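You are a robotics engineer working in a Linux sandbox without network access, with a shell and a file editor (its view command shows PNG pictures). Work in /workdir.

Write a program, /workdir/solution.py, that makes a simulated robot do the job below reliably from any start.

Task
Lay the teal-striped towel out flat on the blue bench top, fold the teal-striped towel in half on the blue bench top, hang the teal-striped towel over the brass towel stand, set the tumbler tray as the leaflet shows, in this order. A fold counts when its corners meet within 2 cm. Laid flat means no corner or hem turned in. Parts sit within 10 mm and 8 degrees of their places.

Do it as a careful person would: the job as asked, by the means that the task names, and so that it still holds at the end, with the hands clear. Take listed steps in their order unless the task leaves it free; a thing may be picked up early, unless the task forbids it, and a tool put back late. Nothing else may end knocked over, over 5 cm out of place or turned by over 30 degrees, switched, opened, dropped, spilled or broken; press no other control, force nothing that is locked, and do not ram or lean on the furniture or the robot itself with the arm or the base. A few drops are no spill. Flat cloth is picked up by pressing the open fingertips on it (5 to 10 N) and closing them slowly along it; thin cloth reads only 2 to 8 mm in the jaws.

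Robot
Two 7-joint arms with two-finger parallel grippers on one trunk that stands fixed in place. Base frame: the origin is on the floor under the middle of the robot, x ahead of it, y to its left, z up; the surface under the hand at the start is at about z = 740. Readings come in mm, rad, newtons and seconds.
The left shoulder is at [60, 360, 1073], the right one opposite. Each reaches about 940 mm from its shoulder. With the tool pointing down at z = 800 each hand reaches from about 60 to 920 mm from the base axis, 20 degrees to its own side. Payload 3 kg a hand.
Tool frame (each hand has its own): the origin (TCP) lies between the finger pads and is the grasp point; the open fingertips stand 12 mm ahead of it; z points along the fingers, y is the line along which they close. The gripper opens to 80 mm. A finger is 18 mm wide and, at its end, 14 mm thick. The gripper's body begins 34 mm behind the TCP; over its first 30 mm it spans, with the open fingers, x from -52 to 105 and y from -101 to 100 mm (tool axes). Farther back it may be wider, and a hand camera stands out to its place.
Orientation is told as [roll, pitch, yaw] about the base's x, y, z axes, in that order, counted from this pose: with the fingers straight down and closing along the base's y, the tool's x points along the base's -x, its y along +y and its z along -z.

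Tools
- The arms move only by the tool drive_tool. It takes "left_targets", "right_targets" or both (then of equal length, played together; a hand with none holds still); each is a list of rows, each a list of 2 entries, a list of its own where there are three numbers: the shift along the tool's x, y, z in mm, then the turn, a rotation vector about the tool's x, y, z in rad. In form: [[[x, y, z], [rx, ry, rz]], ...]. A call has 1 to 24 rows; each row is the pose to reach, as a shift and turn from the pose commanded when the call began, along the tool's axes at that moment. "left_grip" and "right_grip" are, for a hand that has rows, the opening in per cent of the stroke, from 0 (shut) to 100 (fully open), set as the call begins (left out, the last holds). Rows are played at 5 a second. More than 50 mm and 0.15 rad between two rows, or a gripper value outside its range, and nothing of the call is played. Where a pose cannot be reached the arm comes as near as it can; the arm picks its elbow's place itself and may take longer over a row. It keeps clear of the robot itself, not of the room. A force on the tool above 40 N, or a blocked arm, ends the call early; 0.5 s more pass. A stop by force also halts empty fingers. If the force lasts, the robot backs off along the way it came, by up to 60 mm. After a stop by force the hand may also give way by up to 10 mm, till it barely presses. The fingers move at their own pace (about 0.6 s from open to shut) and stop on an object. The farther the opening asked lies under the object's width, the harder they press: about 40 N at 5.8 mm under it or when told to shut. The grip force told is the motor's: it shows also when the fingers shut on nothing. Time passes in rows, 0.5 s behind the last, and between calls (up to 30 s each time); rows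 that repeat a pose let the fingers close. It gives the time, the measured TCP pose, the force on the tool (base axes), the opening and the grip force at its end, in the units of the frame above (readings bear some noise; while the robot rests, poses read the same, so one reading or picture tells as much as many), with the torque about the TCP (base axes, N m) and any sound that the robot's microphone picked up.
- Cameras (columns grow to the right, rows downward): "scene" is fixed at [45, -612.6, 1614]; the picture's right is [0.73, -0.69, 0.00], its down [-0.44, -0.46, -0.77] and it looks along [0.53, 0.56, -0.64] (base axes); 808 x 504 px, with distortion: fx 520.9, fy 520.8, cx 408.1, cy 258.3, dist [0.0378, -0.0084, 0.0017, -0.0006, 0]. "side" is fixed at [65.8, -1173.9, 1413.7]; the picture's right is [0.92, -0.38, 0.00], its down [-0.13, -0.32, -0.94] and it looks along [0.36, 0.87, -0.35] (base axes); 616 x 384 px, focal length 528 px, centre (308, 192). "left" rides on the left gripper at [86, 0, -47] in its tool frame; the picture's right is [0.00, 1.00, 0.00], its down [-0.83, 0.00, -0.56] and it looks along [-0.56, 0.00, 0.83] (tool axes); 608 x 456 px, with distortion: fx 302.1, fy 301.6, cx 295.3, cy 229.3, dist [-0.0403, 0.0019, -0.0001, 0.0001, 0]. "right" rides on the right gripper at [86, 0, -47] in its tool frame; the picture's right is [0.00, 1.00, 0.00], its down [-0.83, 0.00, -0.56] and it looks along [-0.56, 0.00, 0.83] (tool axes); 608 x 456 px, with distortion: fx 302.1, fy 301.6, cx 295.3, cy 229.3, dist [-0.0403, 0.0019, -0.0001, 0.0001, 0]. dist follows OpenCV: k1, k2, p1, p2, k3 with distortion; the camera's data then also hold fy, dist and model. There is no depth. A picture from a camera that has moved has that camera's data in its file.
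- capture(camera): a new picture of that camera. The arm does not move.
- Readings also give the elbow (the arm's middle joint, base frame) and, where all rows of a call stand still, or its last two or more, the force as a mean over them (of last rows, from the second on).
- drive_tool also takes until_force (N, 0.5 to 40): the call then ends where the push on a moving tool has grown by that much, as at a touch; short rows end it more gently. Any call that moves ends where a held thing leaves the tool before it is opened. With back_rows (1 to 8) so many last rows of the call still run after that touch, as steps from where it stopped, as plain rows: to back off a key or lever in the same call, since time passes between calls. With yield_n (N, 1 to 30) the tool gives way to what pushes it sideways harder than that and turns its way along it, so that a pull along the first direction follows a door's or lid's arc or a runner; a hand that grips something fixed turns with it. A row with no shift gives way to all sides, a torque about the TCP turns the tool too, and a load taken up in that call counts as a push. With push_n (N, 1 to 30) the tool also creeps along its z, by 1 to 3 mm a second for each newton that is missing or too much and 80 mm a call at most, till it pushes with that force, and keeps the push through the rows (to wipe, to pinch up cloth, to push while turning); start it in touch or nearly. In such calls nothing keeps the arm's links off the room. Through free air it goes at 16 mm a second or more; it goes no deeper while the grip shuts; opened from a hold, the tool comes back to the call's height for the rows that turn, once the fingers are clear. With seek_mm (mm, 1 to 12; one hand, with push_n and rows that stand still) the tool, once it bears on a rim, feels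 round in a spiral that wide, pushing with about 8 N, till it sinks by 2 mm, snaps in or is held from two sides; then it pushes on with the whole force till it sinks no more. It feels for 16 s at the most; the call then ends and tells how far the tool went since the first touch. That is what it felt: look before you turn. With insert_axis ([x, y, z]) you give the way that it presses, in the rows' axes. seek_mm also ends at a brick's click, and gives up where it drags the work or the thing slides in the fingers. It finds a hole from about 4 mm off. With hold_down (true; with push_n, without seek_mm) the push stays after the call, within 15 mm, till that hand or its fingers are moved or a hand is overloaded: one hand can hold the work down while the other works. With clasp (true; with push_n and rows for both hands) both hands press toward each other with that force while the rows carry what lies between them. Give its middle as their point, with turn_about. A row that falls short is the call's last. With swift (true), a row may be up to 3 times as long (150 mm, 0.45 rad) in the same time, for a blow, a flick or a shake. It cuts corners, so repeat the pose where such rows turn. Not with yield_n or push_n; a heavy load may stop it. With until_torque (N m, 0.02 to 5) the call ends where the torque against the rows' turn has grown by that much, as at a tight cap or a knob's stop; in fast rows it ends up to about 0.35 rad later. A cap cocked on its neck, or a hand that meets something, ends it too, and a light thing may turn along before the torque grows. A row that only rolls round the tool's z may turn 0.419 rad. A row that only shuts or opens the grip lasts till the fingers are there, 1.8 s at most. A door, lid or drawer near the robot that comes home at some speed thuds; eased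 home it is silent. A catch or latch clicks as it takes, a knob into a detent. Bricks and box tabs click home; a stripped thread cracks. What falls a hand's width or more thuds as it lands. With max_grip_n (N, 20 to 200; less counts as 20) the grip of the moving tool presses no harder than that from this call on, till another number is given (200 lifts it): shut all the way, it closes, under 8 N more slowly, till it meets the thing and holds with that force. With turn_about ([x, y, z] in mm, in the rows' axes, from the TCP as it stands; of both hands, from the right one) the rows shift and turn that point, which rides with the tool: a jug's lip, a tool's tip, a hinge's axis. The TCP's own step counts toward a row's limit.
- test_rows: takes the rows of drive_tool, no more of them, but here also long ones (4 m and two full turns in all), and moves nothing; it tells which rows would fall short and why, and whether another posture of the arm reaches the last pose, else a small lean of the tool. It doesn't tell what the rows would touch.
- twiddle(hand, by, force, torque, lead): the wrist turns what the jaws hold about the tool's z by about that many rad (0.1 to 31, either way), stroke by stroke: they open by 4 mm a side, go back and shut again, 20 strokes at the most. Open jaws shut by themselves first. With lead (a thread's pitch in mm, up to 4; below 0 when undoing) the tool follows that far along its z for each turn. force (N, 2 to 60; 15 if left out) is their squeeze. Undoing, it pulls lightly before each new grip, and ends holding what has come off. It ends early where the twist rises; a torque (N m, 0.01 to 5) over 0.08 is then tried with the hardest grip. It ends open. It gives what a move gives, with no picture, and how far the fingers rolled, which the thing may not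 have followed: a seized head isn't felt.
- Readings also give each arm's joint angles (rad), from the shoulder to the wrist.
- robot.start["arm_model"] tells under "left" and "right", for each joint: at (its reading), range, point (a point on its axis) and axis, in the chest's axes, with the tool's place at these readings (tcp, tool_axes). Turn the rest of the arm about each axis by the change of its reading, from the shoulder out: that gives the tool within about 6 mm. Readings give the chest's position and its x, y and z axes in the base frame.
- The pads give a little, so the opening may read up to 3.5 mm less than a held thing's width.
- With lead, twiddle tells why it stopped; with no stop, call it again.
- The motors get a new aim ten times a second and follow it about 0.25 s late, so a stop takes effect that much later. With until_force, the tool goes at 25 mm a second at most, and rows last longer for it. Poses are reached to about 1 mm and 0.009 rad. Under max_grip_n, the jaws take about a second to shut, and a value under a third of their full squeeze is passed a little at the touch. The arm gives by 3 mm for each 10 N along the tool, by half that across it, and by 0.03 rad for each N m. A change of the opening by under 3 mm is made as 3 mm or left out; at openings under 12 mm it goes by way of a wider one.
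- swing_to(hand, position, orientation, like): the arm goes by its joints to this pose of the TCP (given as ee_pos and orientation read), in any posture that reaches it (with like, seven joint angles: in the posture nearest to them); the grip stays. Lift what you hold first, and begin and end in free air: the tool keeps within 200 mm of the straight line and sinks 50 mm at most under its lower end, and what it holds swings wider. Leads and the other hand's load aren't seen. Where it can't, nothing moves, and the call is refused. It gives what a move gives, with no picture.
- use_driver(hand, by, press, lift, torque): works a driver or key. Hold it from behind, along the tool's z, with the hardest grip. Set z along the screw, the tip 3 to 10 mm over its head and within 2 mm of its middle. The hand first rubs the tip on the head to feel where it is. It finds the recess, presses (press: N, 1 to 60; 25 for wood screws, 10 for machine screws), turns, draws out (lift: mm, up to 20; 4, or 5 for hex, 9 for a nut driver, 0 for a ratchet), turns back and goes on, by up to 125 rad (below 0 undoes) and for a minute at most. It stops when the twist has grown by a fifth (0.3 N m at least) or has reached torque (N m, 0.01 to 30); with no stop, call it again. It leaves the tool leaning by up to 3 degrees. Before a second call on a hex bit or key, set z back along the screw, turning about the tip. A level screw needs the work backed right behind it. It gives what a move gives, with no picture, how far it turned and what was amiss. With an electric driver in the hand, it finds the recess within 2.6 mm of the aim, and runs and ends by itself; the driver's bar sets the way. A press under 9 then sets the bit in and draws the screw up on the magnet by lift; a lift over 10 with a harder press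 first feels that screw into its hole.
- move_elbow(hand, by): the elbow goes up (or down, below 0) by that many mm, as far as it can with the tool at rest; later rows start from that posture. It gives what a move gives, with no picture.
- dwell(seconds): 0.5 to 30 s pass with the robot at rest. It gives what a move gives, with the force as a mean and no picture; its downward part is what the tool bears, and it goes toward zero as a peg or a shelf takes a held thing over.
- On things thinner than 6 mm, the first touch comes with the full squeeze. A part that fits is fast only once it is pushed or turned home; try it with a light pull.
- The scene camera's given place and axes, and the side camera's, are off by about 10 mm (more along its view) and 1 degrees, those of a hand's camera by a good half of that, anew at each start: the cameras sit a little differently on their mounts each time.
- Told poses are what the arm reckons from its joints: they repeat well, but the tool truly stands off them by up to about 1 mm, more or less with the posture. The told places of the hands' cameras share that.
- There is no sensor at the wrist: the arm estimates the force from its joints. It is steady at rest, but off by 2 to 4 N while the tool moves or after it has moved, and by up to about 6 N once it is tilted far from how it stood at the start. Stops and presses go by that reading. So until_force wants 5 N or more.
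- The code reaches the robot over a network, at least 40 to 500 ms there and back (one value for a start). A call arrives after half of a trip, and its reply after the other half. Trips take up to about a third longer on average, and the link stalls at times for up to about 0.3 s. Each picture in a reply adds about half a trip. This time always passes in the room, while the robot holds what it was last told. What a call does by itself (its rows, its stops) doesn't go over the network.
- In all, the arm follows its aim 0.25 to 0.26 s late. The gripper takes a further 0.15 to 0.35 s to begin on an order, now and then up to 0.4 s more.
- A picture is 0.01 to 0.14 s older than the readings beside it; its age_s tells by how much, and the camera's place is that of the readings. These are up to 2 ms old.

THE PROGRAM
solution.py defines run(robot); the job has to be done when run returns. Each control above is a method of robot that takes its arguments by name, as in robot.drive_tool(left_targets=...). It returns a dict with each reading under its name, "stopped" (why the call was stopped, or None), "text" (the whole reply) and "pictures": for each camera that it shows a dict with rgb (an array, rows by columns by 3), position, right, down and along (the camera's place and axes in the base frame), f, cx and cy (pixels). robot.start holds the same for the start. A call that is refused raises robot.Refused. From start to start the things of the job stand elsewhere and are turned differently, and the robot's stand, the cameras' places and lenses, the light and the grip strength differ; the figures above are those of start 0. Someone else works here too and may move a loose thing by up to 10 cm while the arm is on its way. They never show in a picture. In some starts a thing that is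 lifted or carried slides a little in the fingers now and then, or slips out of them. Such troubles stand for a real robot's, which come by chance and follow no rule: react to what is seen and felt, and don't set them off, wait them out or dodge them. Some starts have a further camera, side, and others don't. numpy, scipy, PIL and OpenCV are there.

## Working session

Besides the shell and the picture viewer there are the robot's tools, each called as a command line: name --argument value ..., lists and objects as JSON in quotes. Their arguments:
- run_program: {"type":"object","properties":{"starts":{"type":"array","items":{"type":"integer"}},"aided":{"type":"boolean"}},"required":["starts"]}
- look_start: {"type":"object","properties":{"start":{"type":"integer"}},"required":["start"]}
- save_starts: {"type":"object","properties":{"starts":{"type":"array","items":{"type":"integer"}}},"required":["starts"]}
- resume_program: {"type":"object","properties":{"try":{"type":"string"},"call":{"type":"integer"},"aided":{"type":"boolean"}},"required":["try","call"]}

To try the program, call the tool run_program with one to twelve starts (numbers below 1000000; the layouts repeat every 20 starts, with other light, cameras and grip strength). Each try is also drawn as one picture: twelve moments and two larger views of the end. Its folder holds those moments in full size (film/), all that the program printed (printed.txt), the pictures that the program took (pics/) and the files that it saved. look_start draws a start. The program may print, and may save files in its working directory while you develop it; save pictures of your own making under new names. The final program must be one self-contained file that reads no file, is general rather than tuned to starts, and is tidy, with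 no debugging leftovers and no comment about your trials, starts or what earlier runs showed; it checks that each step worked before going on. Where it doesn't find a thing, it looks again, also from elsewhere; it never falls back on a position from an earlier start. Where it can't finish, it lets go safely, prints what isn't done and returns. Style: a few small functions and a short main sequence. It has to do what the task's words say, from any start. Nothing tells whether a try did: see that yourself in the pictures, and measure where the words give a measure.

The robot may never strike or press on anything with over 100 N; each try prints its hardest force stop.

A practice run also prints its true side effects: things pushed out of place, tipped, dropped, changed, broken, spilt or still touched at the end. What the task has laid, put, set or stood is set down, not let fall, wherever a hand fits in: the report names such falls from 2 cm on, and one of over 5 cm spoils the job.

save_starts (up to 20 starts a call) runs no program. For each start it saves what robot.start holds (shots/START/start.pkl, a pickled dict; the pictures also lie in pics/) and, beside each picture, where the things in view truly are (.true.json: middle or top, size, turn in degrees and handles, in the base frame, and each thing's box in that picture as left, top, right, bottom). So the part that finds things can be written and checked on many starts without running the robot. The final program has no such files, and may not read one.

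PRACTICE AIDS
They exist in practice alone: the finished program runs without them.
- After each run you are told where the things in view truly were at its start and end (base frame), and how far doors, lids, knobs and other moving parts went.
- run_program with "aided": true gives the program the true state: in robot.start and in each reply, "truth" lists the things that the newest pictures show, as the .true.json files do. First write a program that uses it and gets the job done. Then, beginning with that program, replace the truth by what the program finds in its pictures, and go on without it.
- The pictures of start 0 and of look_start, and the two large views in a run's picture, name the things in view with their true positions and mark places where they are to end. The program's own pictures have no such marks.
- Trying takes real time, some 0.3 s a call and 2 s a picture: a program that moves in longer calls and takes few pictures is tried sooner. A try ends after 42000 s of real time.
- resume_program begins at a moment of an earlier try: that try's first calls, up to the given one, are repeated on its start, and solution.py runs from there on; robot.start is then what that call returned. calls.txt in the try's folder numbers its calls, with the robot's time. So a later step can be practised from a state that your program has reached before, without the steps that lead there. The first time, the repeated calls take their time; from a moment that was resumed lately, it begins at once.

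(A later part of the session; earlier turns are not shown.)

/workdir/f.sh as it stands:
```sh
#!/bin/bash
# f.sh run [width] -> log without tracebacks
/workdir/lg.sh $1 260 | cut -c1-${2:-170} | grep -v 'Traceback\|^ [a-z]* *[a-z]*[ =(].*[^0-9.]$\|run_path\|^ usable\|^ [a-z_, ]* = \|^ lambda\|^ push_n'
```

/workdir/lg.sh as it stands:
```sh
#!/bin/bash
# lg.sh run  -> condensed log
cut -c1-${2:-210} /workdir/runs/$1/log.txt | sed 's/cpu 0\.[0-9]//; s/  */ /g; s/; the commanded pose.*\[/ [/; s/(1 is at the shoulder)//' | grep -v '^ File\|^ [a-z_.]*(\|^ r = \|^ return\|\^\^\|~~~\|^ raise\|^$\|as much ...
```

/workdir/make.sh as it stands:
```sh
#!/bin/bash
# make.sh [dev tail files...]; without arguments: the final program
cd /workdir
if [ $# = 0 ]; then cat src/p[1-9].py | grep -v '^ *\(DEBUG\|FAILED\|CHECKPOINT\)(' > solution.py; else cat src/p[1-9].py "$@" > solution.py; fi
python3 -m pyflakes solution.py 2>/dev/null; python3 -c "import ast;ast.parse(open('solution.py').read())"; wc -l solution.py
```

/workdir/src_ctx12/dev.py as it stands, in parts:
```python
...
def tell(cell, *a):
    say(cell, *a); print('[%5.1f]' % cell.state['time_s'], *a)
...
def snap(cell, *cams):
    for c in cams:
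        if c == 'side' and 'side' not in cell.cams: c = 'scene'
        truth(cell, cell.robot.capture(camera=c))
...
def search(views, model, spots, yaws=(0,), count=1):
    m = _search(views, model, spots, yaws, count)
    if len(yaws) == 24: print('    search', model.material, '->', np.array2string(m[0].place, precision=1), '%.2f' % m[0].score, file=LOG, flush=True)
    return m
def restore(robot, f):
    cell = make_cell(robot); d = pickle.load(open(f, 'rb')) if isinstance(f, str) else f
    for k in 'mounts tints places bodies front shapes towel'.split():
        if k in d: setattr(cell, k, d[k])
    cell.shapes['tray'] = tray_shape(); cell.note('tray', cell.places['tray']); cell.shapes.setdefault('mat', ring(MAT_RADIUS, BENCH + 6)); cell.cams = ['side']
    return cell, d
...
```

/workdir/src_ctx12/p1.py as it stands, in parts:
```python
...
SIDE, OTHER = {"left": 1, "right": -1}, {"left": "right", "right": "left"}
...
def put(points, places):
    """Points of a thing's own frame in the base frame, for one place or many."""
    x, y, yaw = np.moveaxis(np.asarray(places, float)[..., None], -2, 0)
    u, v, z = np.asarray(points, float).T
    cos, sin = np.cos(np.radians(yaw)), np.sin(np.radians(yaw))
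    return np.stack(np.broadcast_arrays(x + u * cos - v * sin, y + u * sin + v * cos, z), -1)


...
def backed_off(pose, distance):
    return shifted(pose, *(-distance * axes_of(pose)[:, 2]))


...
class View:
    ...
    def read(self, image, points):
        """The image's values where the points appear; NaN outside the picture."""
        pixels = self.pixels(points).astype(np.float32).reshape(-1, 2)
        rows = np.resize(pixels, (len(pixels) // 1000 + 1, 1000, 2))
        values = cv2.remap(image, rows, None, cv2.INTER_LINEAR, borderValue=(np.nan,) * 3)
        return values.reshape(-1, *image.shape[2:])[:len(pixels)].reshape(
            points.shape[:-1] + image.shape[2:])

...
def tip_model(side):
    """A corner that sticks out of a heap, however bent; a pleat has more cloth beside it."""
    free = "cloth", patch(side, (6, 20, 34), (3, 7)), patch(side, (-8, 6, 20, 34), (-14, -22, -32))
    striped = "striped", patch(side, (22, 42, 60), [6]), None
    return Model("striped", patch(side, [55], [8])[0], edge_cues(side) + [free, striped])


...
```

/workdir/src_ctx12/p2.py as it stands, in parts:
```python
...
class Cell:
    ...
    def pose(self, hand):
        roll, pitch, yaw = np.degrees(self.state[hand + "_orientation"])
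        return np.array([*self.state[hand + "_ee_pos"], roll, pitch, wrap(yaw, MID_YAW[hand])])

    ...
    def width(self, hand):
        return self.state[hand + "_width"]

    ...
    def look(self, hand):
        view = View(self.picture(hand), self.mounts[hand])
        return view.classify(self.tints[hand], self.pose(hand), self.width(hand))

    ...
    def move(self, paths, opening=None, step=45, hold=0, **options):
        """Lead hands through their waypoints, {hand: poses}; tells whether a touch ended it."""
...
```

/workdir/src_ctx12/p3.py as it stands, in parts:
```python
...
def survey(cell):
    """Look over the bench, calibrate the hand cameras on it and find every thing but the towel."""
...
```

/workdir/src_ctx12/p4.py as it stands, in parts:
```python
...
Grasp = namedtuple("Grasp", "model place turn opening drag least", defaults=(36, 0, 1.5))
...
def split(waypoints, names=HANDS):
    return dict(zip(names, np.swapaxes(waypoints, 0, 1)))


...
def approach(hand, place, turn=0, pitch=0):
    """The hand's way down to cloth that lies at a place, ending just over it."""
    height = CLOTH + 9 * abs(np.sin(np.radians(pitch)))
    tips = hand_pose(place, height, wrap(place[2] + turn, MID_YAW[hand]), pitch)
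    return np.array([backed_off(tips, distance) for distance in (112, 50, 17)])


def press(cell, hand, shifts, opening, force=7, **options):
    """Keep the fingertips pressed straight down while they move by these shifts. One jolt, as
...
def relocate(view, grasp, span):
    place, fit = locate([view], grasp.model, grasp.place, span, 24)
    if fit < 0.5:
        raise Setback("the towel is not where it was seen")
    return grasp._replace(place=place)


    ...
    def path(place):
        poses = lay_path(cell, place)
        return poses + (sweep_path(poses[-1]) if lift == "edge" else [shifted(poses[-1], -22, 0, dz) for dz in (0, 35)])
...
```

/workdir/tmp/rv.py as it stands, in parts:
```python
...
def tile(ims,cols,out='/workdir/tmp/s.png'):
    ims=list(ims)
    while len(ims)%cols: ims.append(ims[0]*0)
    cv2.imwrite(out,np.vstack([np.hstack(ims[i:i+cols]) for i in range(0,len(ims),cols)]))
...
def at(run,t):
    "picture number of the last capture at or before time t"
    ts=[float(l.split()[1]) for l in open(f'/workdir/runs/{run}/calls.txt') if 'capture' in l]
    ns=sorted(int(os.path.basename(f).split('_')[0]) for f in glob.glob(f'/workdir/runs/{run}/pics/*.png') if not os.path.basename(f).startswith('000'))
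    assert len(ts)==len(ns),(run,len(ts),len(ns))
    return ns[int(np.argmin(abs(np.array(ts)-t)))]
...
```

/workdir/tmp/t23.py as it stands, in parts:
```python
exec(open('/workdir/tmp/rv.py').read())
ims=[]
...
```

```bash
cd /workdir && ./f.sh 096_start1011 200 | grep -v "posture\| edge -\?1 \|locate" | head -90; cat tmp/rv.py | head -60
```

```text
variant 1011 [-7.0, 1.0, -2.0]
[ 10.0] CHECKPOINT survey
[ 19.6] flat [0.81, 0.88, 0.43, 0.49] [297. 312. 312. 297.] [322. 289. 276. 96. 395. 255. 317. 76.]
[ 19.6] plan_flat corners [438. 170. 0.] L [ 335. 150. 1134. 0. 9. 0.] 0.0 R [ 420. -451. 1119. -0. 0. 33.] 80.0 
[ 33.2] pinch left L [ 323. 274. 758. -0. 20. -101.] 3.9 R [ 420. -451. 1119. -0. 0. 33.] 80.0 
[ 55.3] pinch right L [400. 316. 827. -0. 0. -90.] 3.1 R [279. 100. 756. -0. -0. 55.] 7.3 
[ 55.3] take_near_edge L [400. 316. 827. -0. 0. -90.] 3.1 R [279. 100. 756. -0. -0. 55.] 7.3 
 [70.1] stop/sound: stopped in row 12 (left hand): the held thing left the tool []
[ 70.1] SETBACK stopped in row 12 (left hand): the held thing left the tool; the commanded pose is now the measured one flat_step>lay_anew>spread>carry>move
[ 91.1] trail right L [ 420. 450. 1120. 0. -0. -32.] 79.9 R [380. -11. 840. -0. 0. 90.] 4.5 
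[ 98.2] put_down L [ 420. 450. 1120. -0. -0. -32.] 79.9 R [358. -11. 810. -0. 0. 90.] 43.7 
[ 98.2] lay_down L [ 420. 450. 1120. -0. -0. -32.] 79.9 R [358. -11. 810. -0. 0. 90.] 43.7 
[110.7] flat [0.44, 0.62, 0.46, 0.66] [257. 399. 399. 347.] [361. 185. 370. -42. 448. 37. 440. -56.]
[110.7] plan_flat diagonal [448. 150. 0.] L [ 384. 149. 1138. 0. 16. 0.] 0.0 R [ 420. -449. 1122. -0. 0. 33.] 79.8 cpu 1.6
[128.1] pinch left L [ 420. 235. 756. 1. -0. -112.] 4.5 R [ 420. -450. 1120. 0. -0. 33.] 79.8 
[128.1] take_any_end left L [ 420. 235. 756. 1. -0. -112.] 4.5 R [ 420. -450. 1120. 0. -0. 33.] 79.8 
[143.7] trail left L [380. 310. 840. 0. -0. -90.] 4.5 R [ 420. -450. 1120. -0. 0. 32.] 79.8 
[159.2] pinch right L [380. 310. 840. 0. -0. -90.] 4.5 R [393. 16. 756. 0. 0. 60.] 4.5 
[166.6] put_down L [358. 310. 808. -0. -0. -90.] 43.8 R [393. 16. 756. 0. 0. 60.] 4.5 
[184.9] trail right L [ 420. 449. 1120. 0. -0. -32.] 79.8 R [380. -9. 840. -0. -0. 90.] 4.5 
[198.5] pinch left L [334. 306. 756. -0. 10. -57.] 4.0 R [380. -10. 840. -0. -0. 90.] 4.5 
[215.1] spread L [345. 369. 772. 0. 36. -90.] 3.4 R [347. -71. 771. -0. 0. 90.] 4.4 
[225.4] flat [0.74, 0.75, 0.82, 0.85] [ 78. 95. 184. 184.] [364. 407. 351. -75. 568. 279. 561. 22.]
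[225.4] plan_flat edge [438. 170. 0.] L [ 452. 150. 1137. 0. 16. 0.] 0.0 R [ 420. -450. 1120. -0. 0. 33.] 80.0 
[238.0] pinch left L [369. 377. 759. -0. 30. -59.] 11.8 R [ 420. -450. 1120. -0. 0. 33.] 80.0 
[252.0] pinch right L [369. 377. 759. -0. 30. -59.] 11.8 R [564. 30. 756. 0. -1. 19.] 10.8 
[266.5] spread L [334. 375. 774. 0. 37. -90.] 6.2 R [338. -34. 772. -1. 0. 90.] 3.5 
[286.4] flat [0.82, 0.9, 0.83, 0.68] [12. 8. 3. 12.] [292. 383. 248. -46. 549. 364. 500. -70.]
[286.4] blunt [4. 2. 3. 8.]
[297.5] slide left L [326. 364. 844. -0. 30. -40.] 0.0 R [ 419. -450. 1121. -0. -0. 32.] 79.9 
[297.5] smooth left L [326. 364. 844. -0. 30. -40.] 0.0 R [ 419. -450. 1121. -0. -0. 32.] 79.9 
[302.0] flat [0.81, 0.93, 0.78, 0.75] [1. 5. 3. 5.] [289. 395. 249. -44. 544. 367. 500. -69.]
[302.0] blunt [4. 4. 6. 6.]
[314.0] slide left L [449. 343. 844. 0. 30. -65.] 69.6 R [ 420. -450. 1120. 0. 0. 32.] 79.9 
[318.8] flat [0.81, 0.92, 0.78, 0.82] [2. 3. 2. 3.] [298. 405. 248. -34. 552. 373. 501. -64.]
[318.8] blunt [3. 3. 5. 4.]
[331.0] slide left L [468. 343. 844. 0. 30. -65.] 69.6 R [ 420. -450. 1120. -0. 0. 33.] 79.9 
[335.7] flat [0.78, 0.9, 0.79, 0.84] [5. 4. 5. 4.] [319. 418. 247. -19. 569. 378. 498. -55.]
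[335.7] blunt [5. 3. 3. 8.]
[335.7] CHECKPOINT flat
[339.7] hem_shift [-0. 80.] L [ 394. 22. 1087. 0. 16. 0.] 0.0 R [ 420. -450. 1120. -0. 0. 32.] 79.9 
[352.8] slide left L [388. 154. 853. 0. 0. -65.] 69.7 R [ 420. -450. 1120. -0. 0. 32.] 79.9 
[357.6] hem_shift [-15. 0.] L [ 393. 102. 1088. 0. 16. 0.] 0.0 R [ 420. -450. 1120. -0. 0. 33.] 79.9 
[369.6] slide left L [375. 143. 854. -0. -0. -65.] 69.8 R [ 420. -450. 1120. -0. 0. 33.] 79.9 
[374.3] hem_shift L [ 379. 92. 1087. 0. 16. 0.] 0.0 R [ 420. -450. 1120. -0. 0. 33.] 79.9 
[385.9] pinch left L [247. 70. 756. 0. 0. -16.] 4.7 R [ 420. -450. 1120. 0. 0. 32.] 79.9 
[403.6] pinch right L [253. 90. 800. -18. 0. -16.] 4.6 R [478. 17. 758. -1. 20. 166.] 4.5 
[403.6] plan_fold [320. 165. 0.] L [253. 90. 800. -18. 0. -16.] 4.6 R [478. 17. 758. -1. 20. 166.] 4.5 
[421.8] lower [320. 165. 0.] [329. 174. 0.] [5. 4.] 253.0
[439.1] fold error [-10. 5. -18. -2.] [329. 174. 0.]
[452.1] pinch left L [342. 291. 760. -0. 20. -90.] 6.6 R [ 420. -450. 1121. -0. -0. 33.] 80.0 
[464.6] pinch right L [342. 291. 760. 0. 20. -90.] 4.8 R [330. 54. 759. -1. -0. 86.] 5.5 
[464.6] plan_fold [320. 165. 0.] L [342. 291. 760. 0. 20. -90.] 4.8 R [330. 54. 759. -1. -0. 86.] 5.5 
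[478.9] lower [320. 165. 0.] [330. 169. 1.] [4. 3.] 253.0
[500.8] fold error [ -9. 9. -16. -1.] [330. 169. 1.]
[517.1] pinch left L [344. 291. 760. 0. 20. -90.] 6.0 R [ 421. -449. 1122. -0. 0. 32.] 79.9 
[528.7] pinch right L [344. 291. 760. -0. 20. -90.] 4.6 R [335. 50. 760. -0. -0. 81.] 5.1 
[528.7] plan_fold [320. 165. 0.] L [344. 291. 760. -0. 20. -90.] 4.6 R [335. 50. 760. -0. -0. 81.] 5.1 
[543.5] plan_fold [320. 165. 0.] L [435. 291. 861. -0. 0. -90.] 4.5 R [434. 38. 860. 0. 0. 90.] 4.7 
[558.1] plan_fold [320. 165. 0.] L [435. 291. 861. 0. 0. -90.] 4.5 R [434. 38. 861. -0. -0. 90.] 4.7 
[572.5] SETBACK a corner of the hem stays turned in fold_step>check_fold>fold_over>lay_lower_half
[590.9] put_down L [328. 278. 794. 0. 0. -90.] 44.5 R [331. 25. 816. -0. 0. 90.] 43.7 
[590.9] lay_down L [328. 278. 794. 0. 0. -90.] 44.5 R [331. 25. 816. -0. 0. 90.] 43.7 
[607.0] SETBACK the towel's hem was not found fold_step>find_hem
[611.3] lay_down L [ 306. -11. 1079. 0. 2. 0.] 0.0 R [ 421. -450. 1121. -0. 0. 32.] 79.8 
[614.8] SETBACK the towel's hem was not found fold_step>find_hem
[619.1] lay_down L [ 349. -9. 1086. 0. 9. 0.] 0.0 R [ 419. -450. 1119. -0. 0. 32.] 79.8 
[619.1] SETBACK the towel's hem was not found towel_steps>persist
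[622.9] lay_down L [ 349. -9. 1086. 0. 9. 0.] 0.0 R [ 419. -450. 1119. -0. 0. 32.] 79.8 
[626.0] flat [0.45, 0.8, 0.44, 0.68] [452. 470. 470. 452.] [318. 38. 276. 3. 312. 22. 271. 4.]
[626.0] plan_flat diagonal [448. 150. 0.] L [ 288. 149. 1125. -1. 2. 0.] 0.0 R [ 420. -451. 1120. 0. 0. 32.] 79.8 cpu 1.6
[645.7] pinch right L [ 420. 451. 1122. 0. 1. -32.] 80.0 R [281. 15. 756. 0. -0. 6.] 16.7 
[645.7] take_any_end right L [ 420. 451. 1122. 0. 1. -32.] 80.0 R [281. 15. 756. 0. -0. 6.] 16.7 
[663.2] trail right L [ 420. 450. 1120. 0. 0. -32.] 80.0 R [381. -10. 839. -0. -0. 90.] 6.5 
[676.3] pinch left L [393. 236. 761. 0. 0. -82.] 3.9 R [380. -10. 840. -0. -0. 90.] 6.5 
[682.6] put_down L [394. 236. 762. 0. 0. -82.] 3.9 R [359. -10. 815. -0. -0. 90.] 44.5 
[701.0] trail left L [379. 309. 840. -0. -0. -90.] 3.7 R [ 420. -450. 1120. 0. -0. 32.] 80.0 
[716.8] pinch right L [379. 309. 840. -0. -0. -90.] 3.7 R [362. 65. 758. -0. 0. 147.] 4.4 
[735.0] spread L [345. 370. 772. 0. 35. -90.] 3.5 R [346. -69. 771. -1. 0. 90.] 4.4 
[746.6] flat [0.52, 0.43, 0.86, 0.78] [163. 106. 163. 108.] [346. 356. 398. -31. 412. 425. 545. 8.]
[746.6] plan_flat edge [438. 170. 0.] L [ 357. 151. 1126. 0. 2. 0.] 0.0 R [ 420. -448. 1120. 0. 0. 32.] 80.0 
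[760.4] pinch left L [414. 405. 758. -0. 30. -66.] 7.9 R [ 420. -449. 1120. 0. 0. 32.] 80.0 
[773.1] pinch right L [414. 405. 758. -0. 30. -66.] 7.3 R [547. 18. 757. 0. 0. 13.] 8.8 
[789.3] spread L [336. 380. 772. 1. 42. -90.] 3.7 R [337. -38. 772. -0. -0. 90.] 3.4 
[804.5] flat [0.87, 0.8, 0.79, 0.79] [22. 22. 6. 13.] [296. 371. 335. -45. 552. 410. 589. -30.]
[804.5] blunt [3. 6. 2. 3.]
[816.9] slide right L [ 348. 170. 1126. 0. 2. 0.] 0.0 R [338. -73. 854. 0. 0. 65.] 0.0 
[816.9] smooth right L [ 348. 170. 1126. 0. 2. 0.] 0.0 R [338. -73. 854. 0. 0. 65.] 0.0 
[821.8] flat [0.88, 0.91, 0.78, 0.78] [8. 3. 0. 8.] [295. 370. 338. -68. 551. 402. 590. -36.]
[821.8] blunt [3. 3. 3. 3.]
# offline views of run pictures
import pickle,time,glob,json,sys
exec(''.join(open(f).read() for f in sorted(glob.glob('/workdir/src/p[1-9].py'))))
np.set_printoptions(precision=1,suppress=True,linewidth=200)
sys.path.insert(0,'/workdir'); from lib0 import pic
NOM=np.array([[0,1,0],[-0.829,0,-0.559],[-0.559,0,0.829]]).T
def pose_of(p):
    R=np.column_stack([p[k] for k in('right','down','along')])@NOM.T
    return np.r_[p['position']-R@CAMERA,Rotation.from_matrix(R@np.diag([-1,1,-1])).as_euler('xyz',degrees=True)]
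def st(run): return pickle.load(open(f'/workdir/runs/{run}/survey.pkl','rb'))
def view(run,n,opening=80,base=None):
    f=glob.glob(f'/workdir/runs/{run}/pics/{n:03d}_*t.png')[0]; h=f[:-4].split('_')[-1]; d=st(base or run); p=pic(f)
    return View(p,d['mounts'][h]).classify(d['tints'][h],pose_of(p),opening)
def ortho(v,c,hx=200,hy=300,res=1.0,z=CLOTH,name=None):
    xs=c[0]+np.arange(hx,-hx,-res); ys=c[1]+np.arange(hy,-hy,-res)
    P=lattice(xs,ys,[z]).reshape(len(xs),len(ys),3)
    im=np.nan_to_num(v.read(v.rgb.astype('f4') if name is None else v.maps[name]*255,P)).astype('u1')
    im=np.ascontiguousarray(im[...,::-1]) if name is None else cv2.cvtColor(im,cv2.COLOR_GRAY2BGR)
    def to(xy): return (int(round((ys[0]-xy[1])/res)),int(round((xs[0]-xy[0])/res)))
    return im,to
def tile(ims,cols,out='/workdir/tmp/s.png'):
    ims=list(ims)
    while len(ims)%cols: ims.append(ims[0]*0)
    cv2.imwrite(out,np.vstack([np.hstack(ims[i:i+cols]) for i in range(0,len(ims),cols)]))
import re,os
def at(run,t):
    "picture number of the last capture at or before time t"
    ts=[float(l.split()[1]) for l in open(f'/workdir/runs/{run}/calls.txt') if 'capture' in l]
    ns=sorted(int(os.path.basename(f).split('_')[0]) for f in glob.glob(f'/workdir/runs/{run}/pics/*.png') if not os.path.basename(f).startswith('000'))
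    assert len(ts)==len(ns),(run,len(ts),len(ns))
    return ns[int(np.argmin(abs(np.array(ts)-t)))]
def flats(pattern):
    for f in sorted(glob.glob(f'/workdir/runs/{pattern}/log.txt')):
        run=f.split('/')[-2]
        for l in open(f):
            m=re.match(r'\[ *([\d.]+)\] flat \[(.*?)\] \[(.*?)\] \[(.*?)\]',l)
            if m: yield run,float(m[1]),np.array(eval(m[2])),np.array(m[3].split(),float),np.array(m[4].split(),float).reshape(4,2)
```

```bash
cd /workdir && cat > tmp/pt.py <<'EOF'
# pt.py scale cols run:t,t,t  -> pictures nearest these times (t+ = next one)
exec(open('/workdir/tmp/rv.py').read())
sc,cols=float(sys.argv[1]),int(sys.argv[2]); ims=[]
for a in sys.argv[3:]:
    r,ts=a.split(':')
    for t in ts.split(','):
        fs=sorted((f for f in glob.glob(f'/workdir/runs/{r}/pics/*.png')),key=lambda f:int(os.path.basename(f).split('_')[0]))
        n=at(r,float(t.rstrip('+-'))); i=[int(os.path.basename(f).split('_')[0]) for f in fs].index(n)+t.count('+')-t.count('-')
        im=cv2.resize(cv2.imread(fs[i]),(608,456)); cv2.putText(im,r[-4:]+':'+t+' '+os.path.basename(fs[i])[:-4],(5,22),0,.7,(0,0,255),2); ims.append(cv2.resize(im,None,fx=sc,fy=sc,interpolation=cv2.INTER_AREA))
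tile(ims,cols)
EOF
python3 tmp/pt.py 0.66 3 096_start1001:275,283,316.9,317.1 096_start1011:500.8,510,543.3,543.5,607
```

```text
(no output)
```

View /workdir/tmp/s.png

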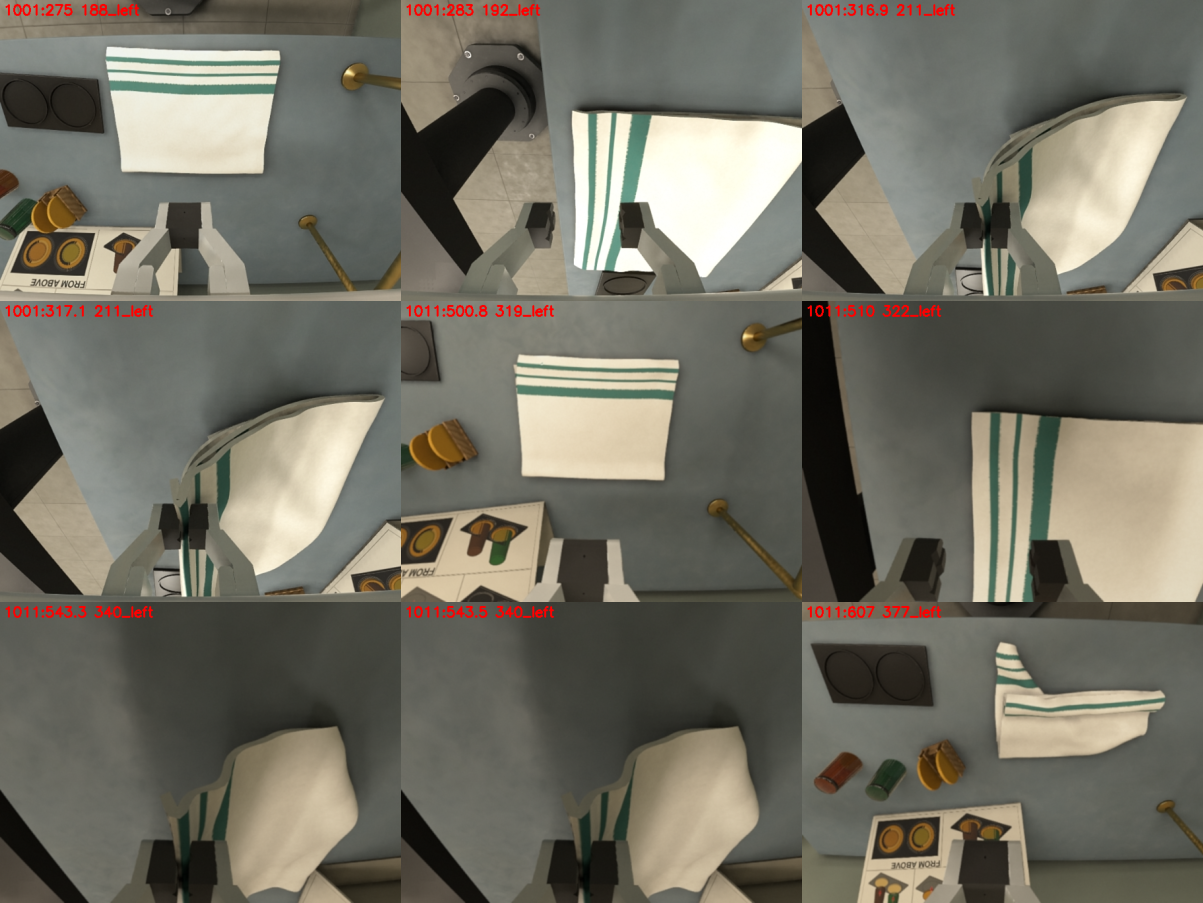

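```bash
cd /workdir && cat > tmp/first.py <<'EOF'
import glob,re,sys,collections
rows=collections.defaultdict(list)
for f in sorted(glob.glob('/workdir/runs/%s/log.txt'%sys.argv[1])):
    run=f.split('/')[-2]; n=int(run.split('start')[1]); t=open(f).read()
    if 'CHECKPOINT survey' not in t or 'plan_flat corners' not in t: continue
    t=t.split('plan_flat corners')[1]; first=re.split(r'\] (?:spread|SETBACK)',t)[0]; nxt=t[len(first):][:200]
    ml,mr=first.count('missed left'),first.count('missed right')
    w=re.findall(r'pinch (left|right) +L \[(.*?)\] ([\d.]+) R \[(.*?)\] ([\d.]+)',first)
    ws=' '.join('%s%s'%(h[0].upper(),a if h=='left' else b) for h,_,a,_,b in w)
    fl=re.search(r'\] flat \[.*?\] \[(.*?)\]',t)
    lifts=re.search(r'towel done (\[.*\])',open(f).read())
    rows[n%20].append('%s miss %d/%d %s sl%d %s short %s lifts %s'%(run.replace('_start',':'),ml,mr,ws,first.count('slide right'),'ok' if nxt.startswith('] spread') else 'X '+nxt[10:75].split('\n')[0], fl and max(map(float,fl[1].split())), lifts and len(eval(lifts[1]))))
for L in sorted(rows):
    print('L%d'%L); [print('   ',r) for r in rows[L]]
EOF
python3 tmp/first.py '0[6-9]*'
```

```text
L0
    061:500 miss 0/0 L4.1 R3.8 sl0 ok short 37.0 lifts 1
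    081:700 miss 0/0 L3.7 R4.8 sl0 ok short 9.0 lifts 1
    088:720 miss 0/0 L4.2 R4.4 sl0 ok short 29.0 lifts 1
    096:1000 miss 0/0 L4.2 R5.3 sl0 ok short 25.0 lifts 1
L1
    068:601 miss 0/0 L3.5 R4.3 sl1 ok short 11.0 lifts 1
    081:701 miss 0/0 L3.8 R3.8 sl1 ok short 27.0 lifts None
    088:721 miss 0/0 L4.0 R7.6 sl1 ok short 21.0 lifts 1
    096:1001 miss 0/0 L4.3 R4.3 sl1 ok short 35.0 lifts 3
L2
    061:502 miss 0/0 L8.8 R8.3 sl0 ok short 11.0 lifts 1
    081:702 miss 0/0 L6.2 R7.5 sl0 ok short 10.0 lifts 1
    096:1002 miss 0/0 L8.7 R7.6 sl1 ok short 4.0 lifts 1
L3
    068:603 miss 5/0 L2.3 sl0 X stopped in row 5 (left hand): the held thing left the tool; the c short 302.0 lifts 2
    081:703 miss 0/0 L3.6 R3.6 sl0 ok short 34.0 lifts 1
    096:1003 miss 0/0 L4.9 R3.8 sl0 ok short 38.0 lifts 1
L4
    061:504 miss 0/0 L4.1 R4.4 sl0 ok short 3.0 lifts 1
    081:704 miss 0/0 L3.6 R7.9 sl0 ok short 37.0 lifts 1
    096:1004 miss 0/0 L3.3 R4.6 sl0 ok short 4.0 lifts 1
L5
    061:505 miss 0/0 L4.8 R4.4 sl0 ok short 31.0 lifts 1
    061:525 miss 0/0 L3.1 R2.5 sl0 ok short 42.0 lifts 1
    081:705 miss 0/0 L3.4 R4.5 sl0 ok short 8.0 lifts 1
    096:1005 miss 0/0 L3.3 R3.3 sl0 ok short 61.0 lifts 1
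L6
    068:606 miss 0/0 L4.0 R4.2 sl1 ok short 50.0 lifts 1
    081:706 miss 0/0 L9.9 R3.5 sl1 ok short 54.0 lifts 1
    096:1006 miss 0/0 L7.5 R6.0 sl1 ok short 14.0 lifts 1
L7
    068:607 miss 0/0 L8.5 R3.9 sl1 ok short 10.0 lifts 1
    081:707 miss 0/0 L4.3 R4.3 sl1 ok short 9.0 lifts 1
    096:1007 miss 0/0 L4.2 R3.8 sl1 ok short 37.0 lifts 1
L8
    061:508 miss 2/0 L4.1 R4.3 sl0 ok short 11.0 lifts 1
    081:708 miss 0/0 L10.8 R4.4 sl0 X stopped in row 15 (left hand): the held thing left the tool; the  short 250.0 lifts 3
    096:1008 miss 1/2 L1.6 R5.1 sl0 X the towel slipped out of the fingers flat_step>lay_anew>spread>ca short 246.0 lifts 9
L9
    061:509 miss 0/0 L8.7 R6.6 sl0 ok short 72.0 lifts 5
    061:529 miss 0/0 L6.7 R4.8 sl0 ok short 60.0 lifts 1
    068:609 miss 0/0 L5.0 R4.3 sl1 ok short 57.0 lifts 5
    081:709 miss 0/0 L5.6 R4.7 sl0 ok short 33.0 lifts 1
    088:729 miss 0/0 L5.5 R7.8 sl0 ok short 67.0 lifts 1
    096:1009 miss 0/0 L5.2 R4.6 sl0 ok short 97.0 lifts 13
L10
    068:610 miss 0/0 L3.9 R4.2 sl0 ok short 8.0 lifts 1
    081:710 miss 0/0 L4.8 R4.6 sl0 ok short 14.0 lifts 1
    096:1010 miss 0/0 L3.5 R4.8 sl0 ok short 28.0 lifts 1
L11
    061:511 miss 0/0 L4.0 R3.2 sl0 ok short 5.0 lifts 1
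    061:531 miss 0/0 L3.9 R4.5 sl0 ok short 3.0 lifts 1
    081:711 miss 1/0 L8.7 R5.3 sl0 X stopped in row 19 (left hand): the held thing left the tool; the  short 508.0 lifts 3
    088:731 miss 0/0 L4.0 R4.5 sl0 ok short 5.0 lifts 1
    096:1011 miss 0/0 L3.9 R7.3 sl0 X stopped in row 12 (left hand): the held thing left the tool; the  short 399.0 lifts 5
L12
    061:512 miss 0/3 L3.4 sl0 X the fingers did not catch the towel flat_step>lay_anew>take_near_ short 245.0 lifts 1
    088:712 miss 0/3 L4.0 sl0 X the fingers did not catch the towel flat_step>lay_anew>take_near_ short 368.0 lifts 1
L13
    068:613 miss 0/0 L4.3 R7.4 sl0 ok short 45.0 lifts 1
    088:713 miss 0/0 L5.1 R4.3 sl0 ok short 5.0 lifts 1
L14
    068:614 miss 0/0 L3.6 R7.9 sl0 ok short 33.0 lifts 1
    088:714 miss 6/0  sl0 X the fingers did not catch the towel flat_step>lay_anew>take_near_ short 297.0 lifts 1
L15
    068:615 miss 0/0 L4.2 R4.2 sl1 ok short 17.0 lifts 1
    088:715 miss 0/0 L4.3 R4.0 sl1 ok short 14.0 lifts 1
L16
    068:616 miss 0/0 L3.6 R4.3 sl1 ok short 9.0 lifts 1
    088:716 miss 0/0 L11.1 R4.8 sl1 ok short 26.0 lifts 1
L17
    061:517 miss 0/0 L4.6 R4.1 sl0 ok short 35.0 lifts 1
    088:717 miss 0/0 L4.8 R4.8 sl0 ok short 5.0 lifts 1
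L18
    068:618 miss 0/0 L3.1 R4.1 sl0 ok short 34.0 lifts 1
    088:718 miss 0/0 L3.9 R4.6 sl0 ok short 5.0 lifts 1
L19
    068:619 miss 0/0 L4.8 R4.8 sl0 ok short 9.0 lifts 1
    088:719 miss 0/0 L8.4 R4.6 sl0 ok short 18.0 lifts 1
```

```bash
cd /workdir && for r in 088_start714 068_start603 096_start1008 088_start712; do echo $r; ./f.sh $r 130 | grep -v "posture\| edge -\?1 \|locate teal" | head -22; done
```

```text
088_start714
[ 11.0] CHECKPOINT survey
[ 20.9] flat [0.86, 0.83, 0.41, 0.4] [312. 303. 303. 312.] [455. 177. 423. -27. 450. 179. 415. -17.]
[ 20.9] plan_flat corners [546. 78. 0.] L [ 452. 99. 1135. 0. 9. 0.] 0.0 R [ 420. -450. 1119. 0. -0. 33.] 80.0 
 locate striped [ 496. 198. -102.] 240 -> [454.3 173. -95.2] 0.80
 locate striped [496. -2. 78.] 240 -> [424.5 -25.9 62.2] 0.89
 locate striped [454. 173. -95.] 30 -> [454.1 175.3 -94.9] 1.00
[ 38.7] missed left [455. 175. 756. 0. -0. -95.] [454. 175. -95.]
 locate striped [454. 175. -95.] 30 -> [447.7 176.8 -97.9] 1.00
[ 54.5] missed left [451. 173. 756. 3. 0. -98.] [448. 177. -98.]
 locate striped [448. 177. -98.] 30 -> [449.2 176.8 -99.3] 1.00
[ 70.2] missed left [455. 171. 756. 6. 0. -99.] [449. 177. -99.]
 locate striped [449. 177. -99.] 30 -> [ 450.2 176.8 -100.9] 1.00
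[ 86.0] missed left [ 458. 167. 757. 9. -0. -101.] [ 450. 177. -101.]
 locate striped [ 450. 177. -101.] 30 -> [ 450.4 177.6 -101.3] 1.00
[ 98.0] missed left [ 461. 165. 758. 13. -0. -101.] [ 450. 178. -101.]
 locate striped [ 450. 178. -101.] 30 -> [ 452.8 177.6 -103.6] 1.00
[111.4] missed left [ 466. 162. 759. 16. -0. -104.] [ 453. 178. -104.]
[112.9] SETBACK the fingers did not catch the towel flat_step>lay_anew>take_near_edge>pinch_loose>pinch
[117.0] lay_down L [ 455. 165. 796. 16. -0. -104.] 36.0 R [ 420. -450. 1120. 0. -0. 32.] 80.0 
[127.1] flat [0.88, 0.85, 0.49, 0.43] [297. 285. 285. 297.] [442. 178. 423. -27. 554. 155. 432. -34.]
[127.1] plan_flat corners [546. 78. 0.] L [ 499. 99. 1136. 0. 16. 0.] 0.0 R [ 420. -450. 1120. -0. 0. 32.] 80.0 
 locate striped [ 496. 198. -102.] 240 -> [ 442.7 180.5 -101.8] 0.75
068_start603
[ 9.6] CHECKPOINT survey
[ 19.9] flat [0.91, 0.81, 0.51, 0.48] [317. 314. 314. 317.] [552. 223. 511. 26. 550. 218. 500. 37.]
[ 19.9] plan_flat corners [646. 89. 0.] L [ 551. 99. 1134. -0. 9. -0.] 0.0 R [ 421. -449. 1121. -0. 0. 32.] 79.9 
 locate striped [ 596. 199. -102.] 240 -> [ 550.6 221.1 -101.6] 0.95
 locate striped [596. -1. 78.] 240 -> [511.7 27.6 53.8] 0.97
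 locate striped [ 551. 221. -102.] 30 -> [ 551. 218.1 -102.4] 1.00
[ 32.7] missed left [ 552. 218. 757. 0. -0. -103.] [ 551. 218. -102.]
 locate striped [ 551. 218. -102.] 30 -> [ 541.4 220.1 -103.2] 1.00
[ 46.5] missed left [ 544. 218. 756. 3. 0. -103.] [ 541. 220. -103.]
 locate striped [ 541. 220. -103.] 30 -> [ 544.1 223.1 -100.6] 1.00
[ 60.3] missed left [ 550. 216. 756. 7. -0. -101.] [ 544. 223. -101.]
 locate striped [ 544. 223. -101.] 30 -> [ 549.6 223.1 -104.2] 1.00
[ 74.0] missed left [ 558. 214. 757. 9. -0. -104.] [ 550. 223. -104.]
 locate striped [ 550. 223. -104.] 30 -> [ 552. 223.1 -108.3] 1.00
[ 84.1] missed left [ 562. 211. 758. 13. 0. -108.] [ 552. 223. -108.]
 locate striped [ 552. 223. -108.] 30 -> [ 551.7 224.9 -105.1] 1.00
[ 94.2] pinch left L [ 560. 206. 759. 14. 0. -105.] 2.3 R [ 421. -449. 1121. -0. 0. 32.] 79.9 
 [95.8] stop/sound: stopped in row 5 (left hand): the held thing left the tool []
[ 95.8] SETBACK stopped in row 5 (left hand): the held thing left the tool; the commanded pose is now the measured one flat_step>l
[ 95.8] lay_down L [577. 244. 816. 5. -0. -96.] 0.0 R [ 421. -449. 1121. -0. 0. 32.] 79.9 
[106.0] flat [0.93, 0.86, 0.44, 0.46] [302. 297. 297. 302.] [541. 240. 511. 27. 522. 240. 501. 36.]
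[106.0] plan_flat corners [646. 89. 0.] L [ 602. 99. 1137. -0. 16. 0.] 0.0 R [ 419. -451. 1120. -0. 0. 32.] 79.9 
096_start1008
variant 1008 [-4.0, 1.0, -1.4]
[ 8.4] CHECKPOINT survey
[ 16.5] flat [0.85, 0.85, 0.48, 0.47] [308. 316. 316. 308.] [354. 110. 324. -87. 357. 104. 326. -91.]
[ 16.5] plan_flat corners [418. 41. 0.] L [ 335. 50. 1135. 0. 9. -0.] 0.0 R [ 420. -450. 1119. -0. -0. 32.] 80.0 
 locate striped [ 380. 151. -102.] 240 -> [ 353.9 106.4 -101. ] 0.88
 locate striped [380. -49. 78.] 240 -> [325. -85.2 63.4] 0.94
 locate striped [ 354. 106. -101.] 30 -> [ 352.5 106.1 -100.6] 0.98
[ 28.0] missed left [ 353. 106. 756. 0. -0. -100.] [ 352. 106. -101.] 0.0
 locate striped [ 352. 106. -101.] 30 -> [348.9 109.1 -98.1] 0.99
[ 41.5] pinch left L [352. 105. 756. 3. -0. -98.] 1.6 R [ 419. -450. 1120. -0. -0. 32.] 80.0 
 locate striped [325. -45. 78.] 160 -> [325.3 -83.1 63.1] 0.96
 locate striped [325. -83. 63.] 30 -> [325.1 -81.3 64.8] 1.00
[ 55.2] missed right [326. -81. 758. 0. 0. 65.] [325. -81. 65.] 0.0
 locate striped [325. -81. 65.] 30 -> [305.5 -70.5 49.2] 1.00
 locate striped [306. -70. 49.] 30 -> [306.5 -70.2 47.7] 0.99
[ 70.3] missed right [313. -70. 757. -3. -1. 48.] [307. -70. 48.] 0.0
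 locate striped [307. -70. 48.] 30 -> [291.3 -57.6 36.8] 0.99
 locate striped [291. -58. 37.] 30 -> [291.9 -57.8 35.2] 1.00
[ 85.2] pinch right L [353. 216. 828. 0. -0. -90.] 0.0 R [300. -58. 757. -5. -1. 35.] 5.1 
[ 85.2] take_near_edge L [353. 216. 828. 0. -0. -90.] 0.0 R [300. -58. 757. -5. -1. 35.] 5.1 
[ 89.7] SETBACK the towel slipped out of the fingers flat_step>lay_anew>spread>carry
[106.4] trail right L [ 420. 450. 1120. 0. 0. -33.] 79.6 R [ 379. -110. 840. 0. 0. 90.] 4.7 
088_start712
[ 11.4] CHECKPOINT survey
[ 21.6] flat [0.82, 0.71, 0.47, 0.42] [300. 306. 306. 300.] [448. 190. 521. -9. 551. 193. 505. -12.]
[ 21.6] plan_flat corners [486. 142. 0.] L [ 402. 147. 1134. 0. 9. 0.] 0.0 R [ 420. -450. 1120. 0. 0. 32.] 80.0 
 locate striped [ 446. 247. -102.] 240 -> [449.3 187.5 -86.7] 0.89
 locate striped [446. 47. 78.] 240 -> [522. -7.5 100.2] 0.83
 locate striped [449. 187. -87.] 30 -> [448.8 185.9 -86. ] 1.00
[ 36.0] pinch left L [450. 185. 756. 1. 0. -86.] 4.0 R [ 419. -450. 1120. 0. 0. 32.] 80.0 
 locate striped [522. 32. 78.] 160 -> [517. -6.6 88.2] 0.87
 locate striped [517. -7. 88.] 30 -> [513.9 -6.6 90.6] 1.00
[ 52.9] missed right [515. -4. 760. -1. 10. 90.] [514. -7. 91.]
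 locate striped [514. -7. 91.] 30 -> [492.1 -4.5 79.3] 0.99
 locate striped [492. -4. 79.] 30 -> [492.9 -4.5 77.9] 1.00
[ 71.6] missed right [498. -3. 758. -3. -0. 78.] [493. -4. 78.]
 locate striped [493. -4. 78.] 30 -> [476.9 -1.5 76. ] 1.00
 locate striped [477. -1. 76.] 30 -> [476.6 -1.5 76.3] 1.00
[ 90.0] missed right [484. 4. 758. -5. -0. 76.] [477. -1. 76.]
 locate striped [477. -1. 76.] 30 -> [460.5 2.9 73. ] 1.00
[ 93.2] SETBACK the fingers did not catch the towel flat_step>lay_anew>take_near_edge>pinch
[104.0] put_down L [499. 313. 807. -1. -0. -90.] 44.0 R [477. -0. 856. 0. 0. 77.] 36.0 
[104.0] lay_down L [499. 313. 807. -1. -0. -90.] 44.0 R [477. -0. 856. 0. 0. 77.] 36.0 
[120.4] flat [0.72, 0.76, 0.76, 0.43] [290. 196. 368. 368.] [467. 322. 462. -2. 687. 217. 630. 173.]
[120.4] plan_flat corners [486. 142. 0.] L [ 449. 148. 1136. 0. 15. 0.] 0.0 R [ 418. -449. 1120. 0. 0. 32.] 80.0 
```

```bash
cd /workdir && python3 tmp/pt.py 0.66 3 088_start714:30,46,78 068_start603:26,40,68 088_start712:47,66 096_start1008:50
```

```text
(no output)
```

View /workdir/tmp/s.png

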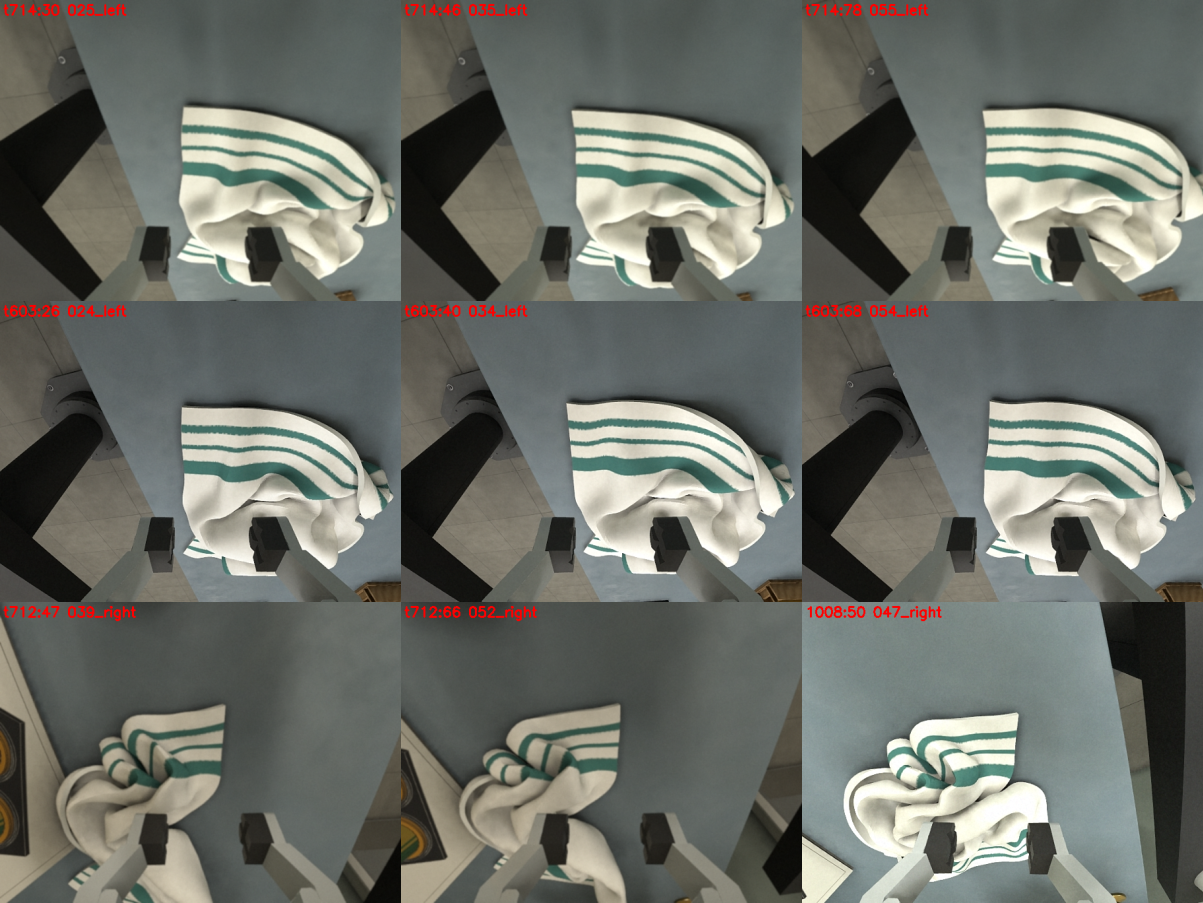

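```bash
cd /workdir && for a in 088_start714:30 068_start603:26 088_start712:47 096_start1008:50 096_start1008:22; do r=${a%:*}; t=${a#*:}; echo $r; awk -v t=$t '$2>t-4 && $2<t+4' runs/$r/calls.txt | tr '\n' ';'; echo; done
cat > src/t.py <<'EOF'
import os, re
N = int(re.findall(r'start(\d+)', os.getcwd())[-1])
CASE = {714: ('088', 'left', [454, 175, -95]), 603: ('068', 'left', [551, 218, -102]), 712: ('088', 'right', [514, -7, 91]), 1008: ('096', 'right', [325, -81, 65])}[N]
VAR = [(12, 36, 0, 0), (7, 36, 8, 0), (7, 50, 8, 0), (12, 50, 14, 0)]   # force, opening, across, along
def run(robot):
    np.set_printoptions(precision=1)
    cell, d = restore(robot, '/workdir/runs/%s_start%d/survey.pkl' % (CASE[0], N)); cell.state = dict(robot.start)
    hand = CASE[1]; side = SIDE[hand]; grasp = Grasp(tip_model(side), np.array(CASE[2], float), 0)
    for force, opening, across, along in VAR:
        cell.move({hand: approach(hand, grasp.place)[:1]}, opening, hold=2)
        grasp = relocate(cell.look(hand), grasp, 30)
        place = put([[along, side * across, grasp.place[2]]], grasp.place)[0]
        way = approach(hand, place)
        cell.move({hand: way[1:2]}); cell.move({hand: way[2:3]}, step=3, until_force=10); f0 = cell.state[hand + '_contact_force'][2]
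        press(cell, hand, [(0, 0)], opening, force, hold=2); z1, f1 = cell.pose(hand)[2], cell.state[hand + '_contact_force'][2]; snap(cell, hand)
        press(cell, hand, [(0, 0)], 0, force, step=6, hold=3, max_grip_n=200); snap(cell, hand)
        tell(cell, (force, opening, across, along), grasp.place, 'f0', f0, 'z1 f1', z1, f1, 'end', cell.pose(hand)[2], cell.state[hand + '_contact_force'][2], 'WIDTH', cell.width(hand))
        if cell.width(hand) > 2.5: return
        cell.move({hand: [backed_off(cell.pose(hand), 40)]}, opening)
EOF
./make.sh src/dev.py src/t.py
```

```text
088_start714
21 26.2 s capture;22 27.7 s drive_tool;23 30.9 s drive_tool;24 32.3 s drive_tool;
068_start603
20 24.9 s drive_tool;21 25.1 s capture;22 26.3 s drive_tool;23 28.4 s drive_tool;24 29.6 s drive_tool;
088_start712
30 43.1 s test_rows;31 44.7 s drive_tool;32 45.0 s capture;33 46.4 s drive_tool;34 49.4 s drive_tool;35 50.9 s drive_tool;
096_start1008
36 46.3 s drive_tool;37 46.3 s capture;38 46.5 s test_rows;39 47.8 s drive_tool;40 47.9 s capture;41 48.9 s drive_tool;42 51.9 s drive_tool;43 53.0 s drive_tool;
096_start1008
20 20.9 s drive_tool;21 20.9 s capture;22 21.9 s drive_tool;23 24.7 s drive_tool;24 25.8 s drive_tool;
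1797 solution.py
```

resume_program --try "088_start714" --call 21

```text
start 714: the program ran to its end; ended at 42 s after 8 calls; force stops 0; side effects: service towel is still touched; picture: runs/100_start714/film.png
truly, at the start (base frame, mm): 
truly, at the end (base frame, mm): 
[ 41.0] (12, 36, 0, 0) [453.8 175.  -94.9] f0 1.6 z1 f1 756.3 5.9 end 755.9 13.5 WIDTH 4.9
```

resume_program --try "068_start603" --call 21

```text
start 603: the program ran to its end; ended at 36 s after 8 calls; force stops 0; side effects: service towel is still touched; picture: runs/101_start603/film.png
truly, at the start (base frame, mm): teal-striped towel middle [614.0, 87.0, 760.0], its own corners [[484.0, 23.0, 743.0], [598.0, 62.0, 743.0], [721.0, 75.0, 762.0], [536.0, 245.0, 744.0]], 33% lying open; blue bench top top [815.0, 20.0, 740.0], turned -90.0 degrees; tumbler tray middle [548.0, -314.0, 744.0], turned 85.0 degrees; round mat middle [838.0, -199.0, 784.0], turned -18.0 degrees; tooth glass middle [678.0, -288.0, 783.0], turned -87.0 degrees; round mat middle [824.0, -241.0, 784.0], turned -18.0 degrees; tooth glass middle [719.0, -385.0, 783.0], turned -122.0 degrees
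truly, at the end (base frame, mm): teal-striped towel middle [613.0, 88.0, 760.0], its own corners [[484.0, 23.0, 743.0], [598.0, 62.0, 743.0], [716.0, 76.0, 764.0], [548.0, 239.0, 742.0]], 32% lying open; blue bench top top [815.0, 20.0, 740.0], turned -90.0 degrees; tumbler tray middle [548.0, -314.0, 744.0], turned 85.0 degrees; round mat middle [838.0, -199.0, 784.0], turned -18.0 degrees; tooth glass middle [678.0, -288.0, 783.0], turned -87.0 degrees; round mat middle [824.0, -241.0, 784.0], turned -18.0 degrees; tooth glass middle [719.0, -385.0, 783.0], turned -122.0 degrees
[ 35.4] (12, 36, 0, 0) [ 549.1  219.6 -101.1] f0 2.8 z1 f1 756.4 7.2 end 755.8 12.5 WIDTH 3.3
```

resume_program --try "088_start712" --call 32

```text
start 712: the program ran to its end; ended at 57 s after 8 calls; force stops 0; side effects: service towel is still touched; picture: runs/102_start712/film.png
truly, at the start (base frame, mm): 
truly, at the end (base frame, mm): 
[ 56.6] (12, 36, 0, 0) [513.1  -7.5  85.8] f0 1.0 z1 f1 755.6 9.6 end 755.8 10.4 WIDTH 4.4
```

resume_program --try "096_start1008" --call 40

```text
start 1008: the program ran to its end; ended at 57 s after 8 calls; force stops 0; side effects: service towel is still touched; picture: runs/103_start1008/film.png
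truly, at the start (base frame, mm): 
truly, at the end (base frame, mm): 
[ 56.7] (12, 36, 0, 0) [324.3 -81.8  65.2] f0 -0.6 z1 f1 757.1 10.7 end 757.1 12.9 WIDTH 4.7
```

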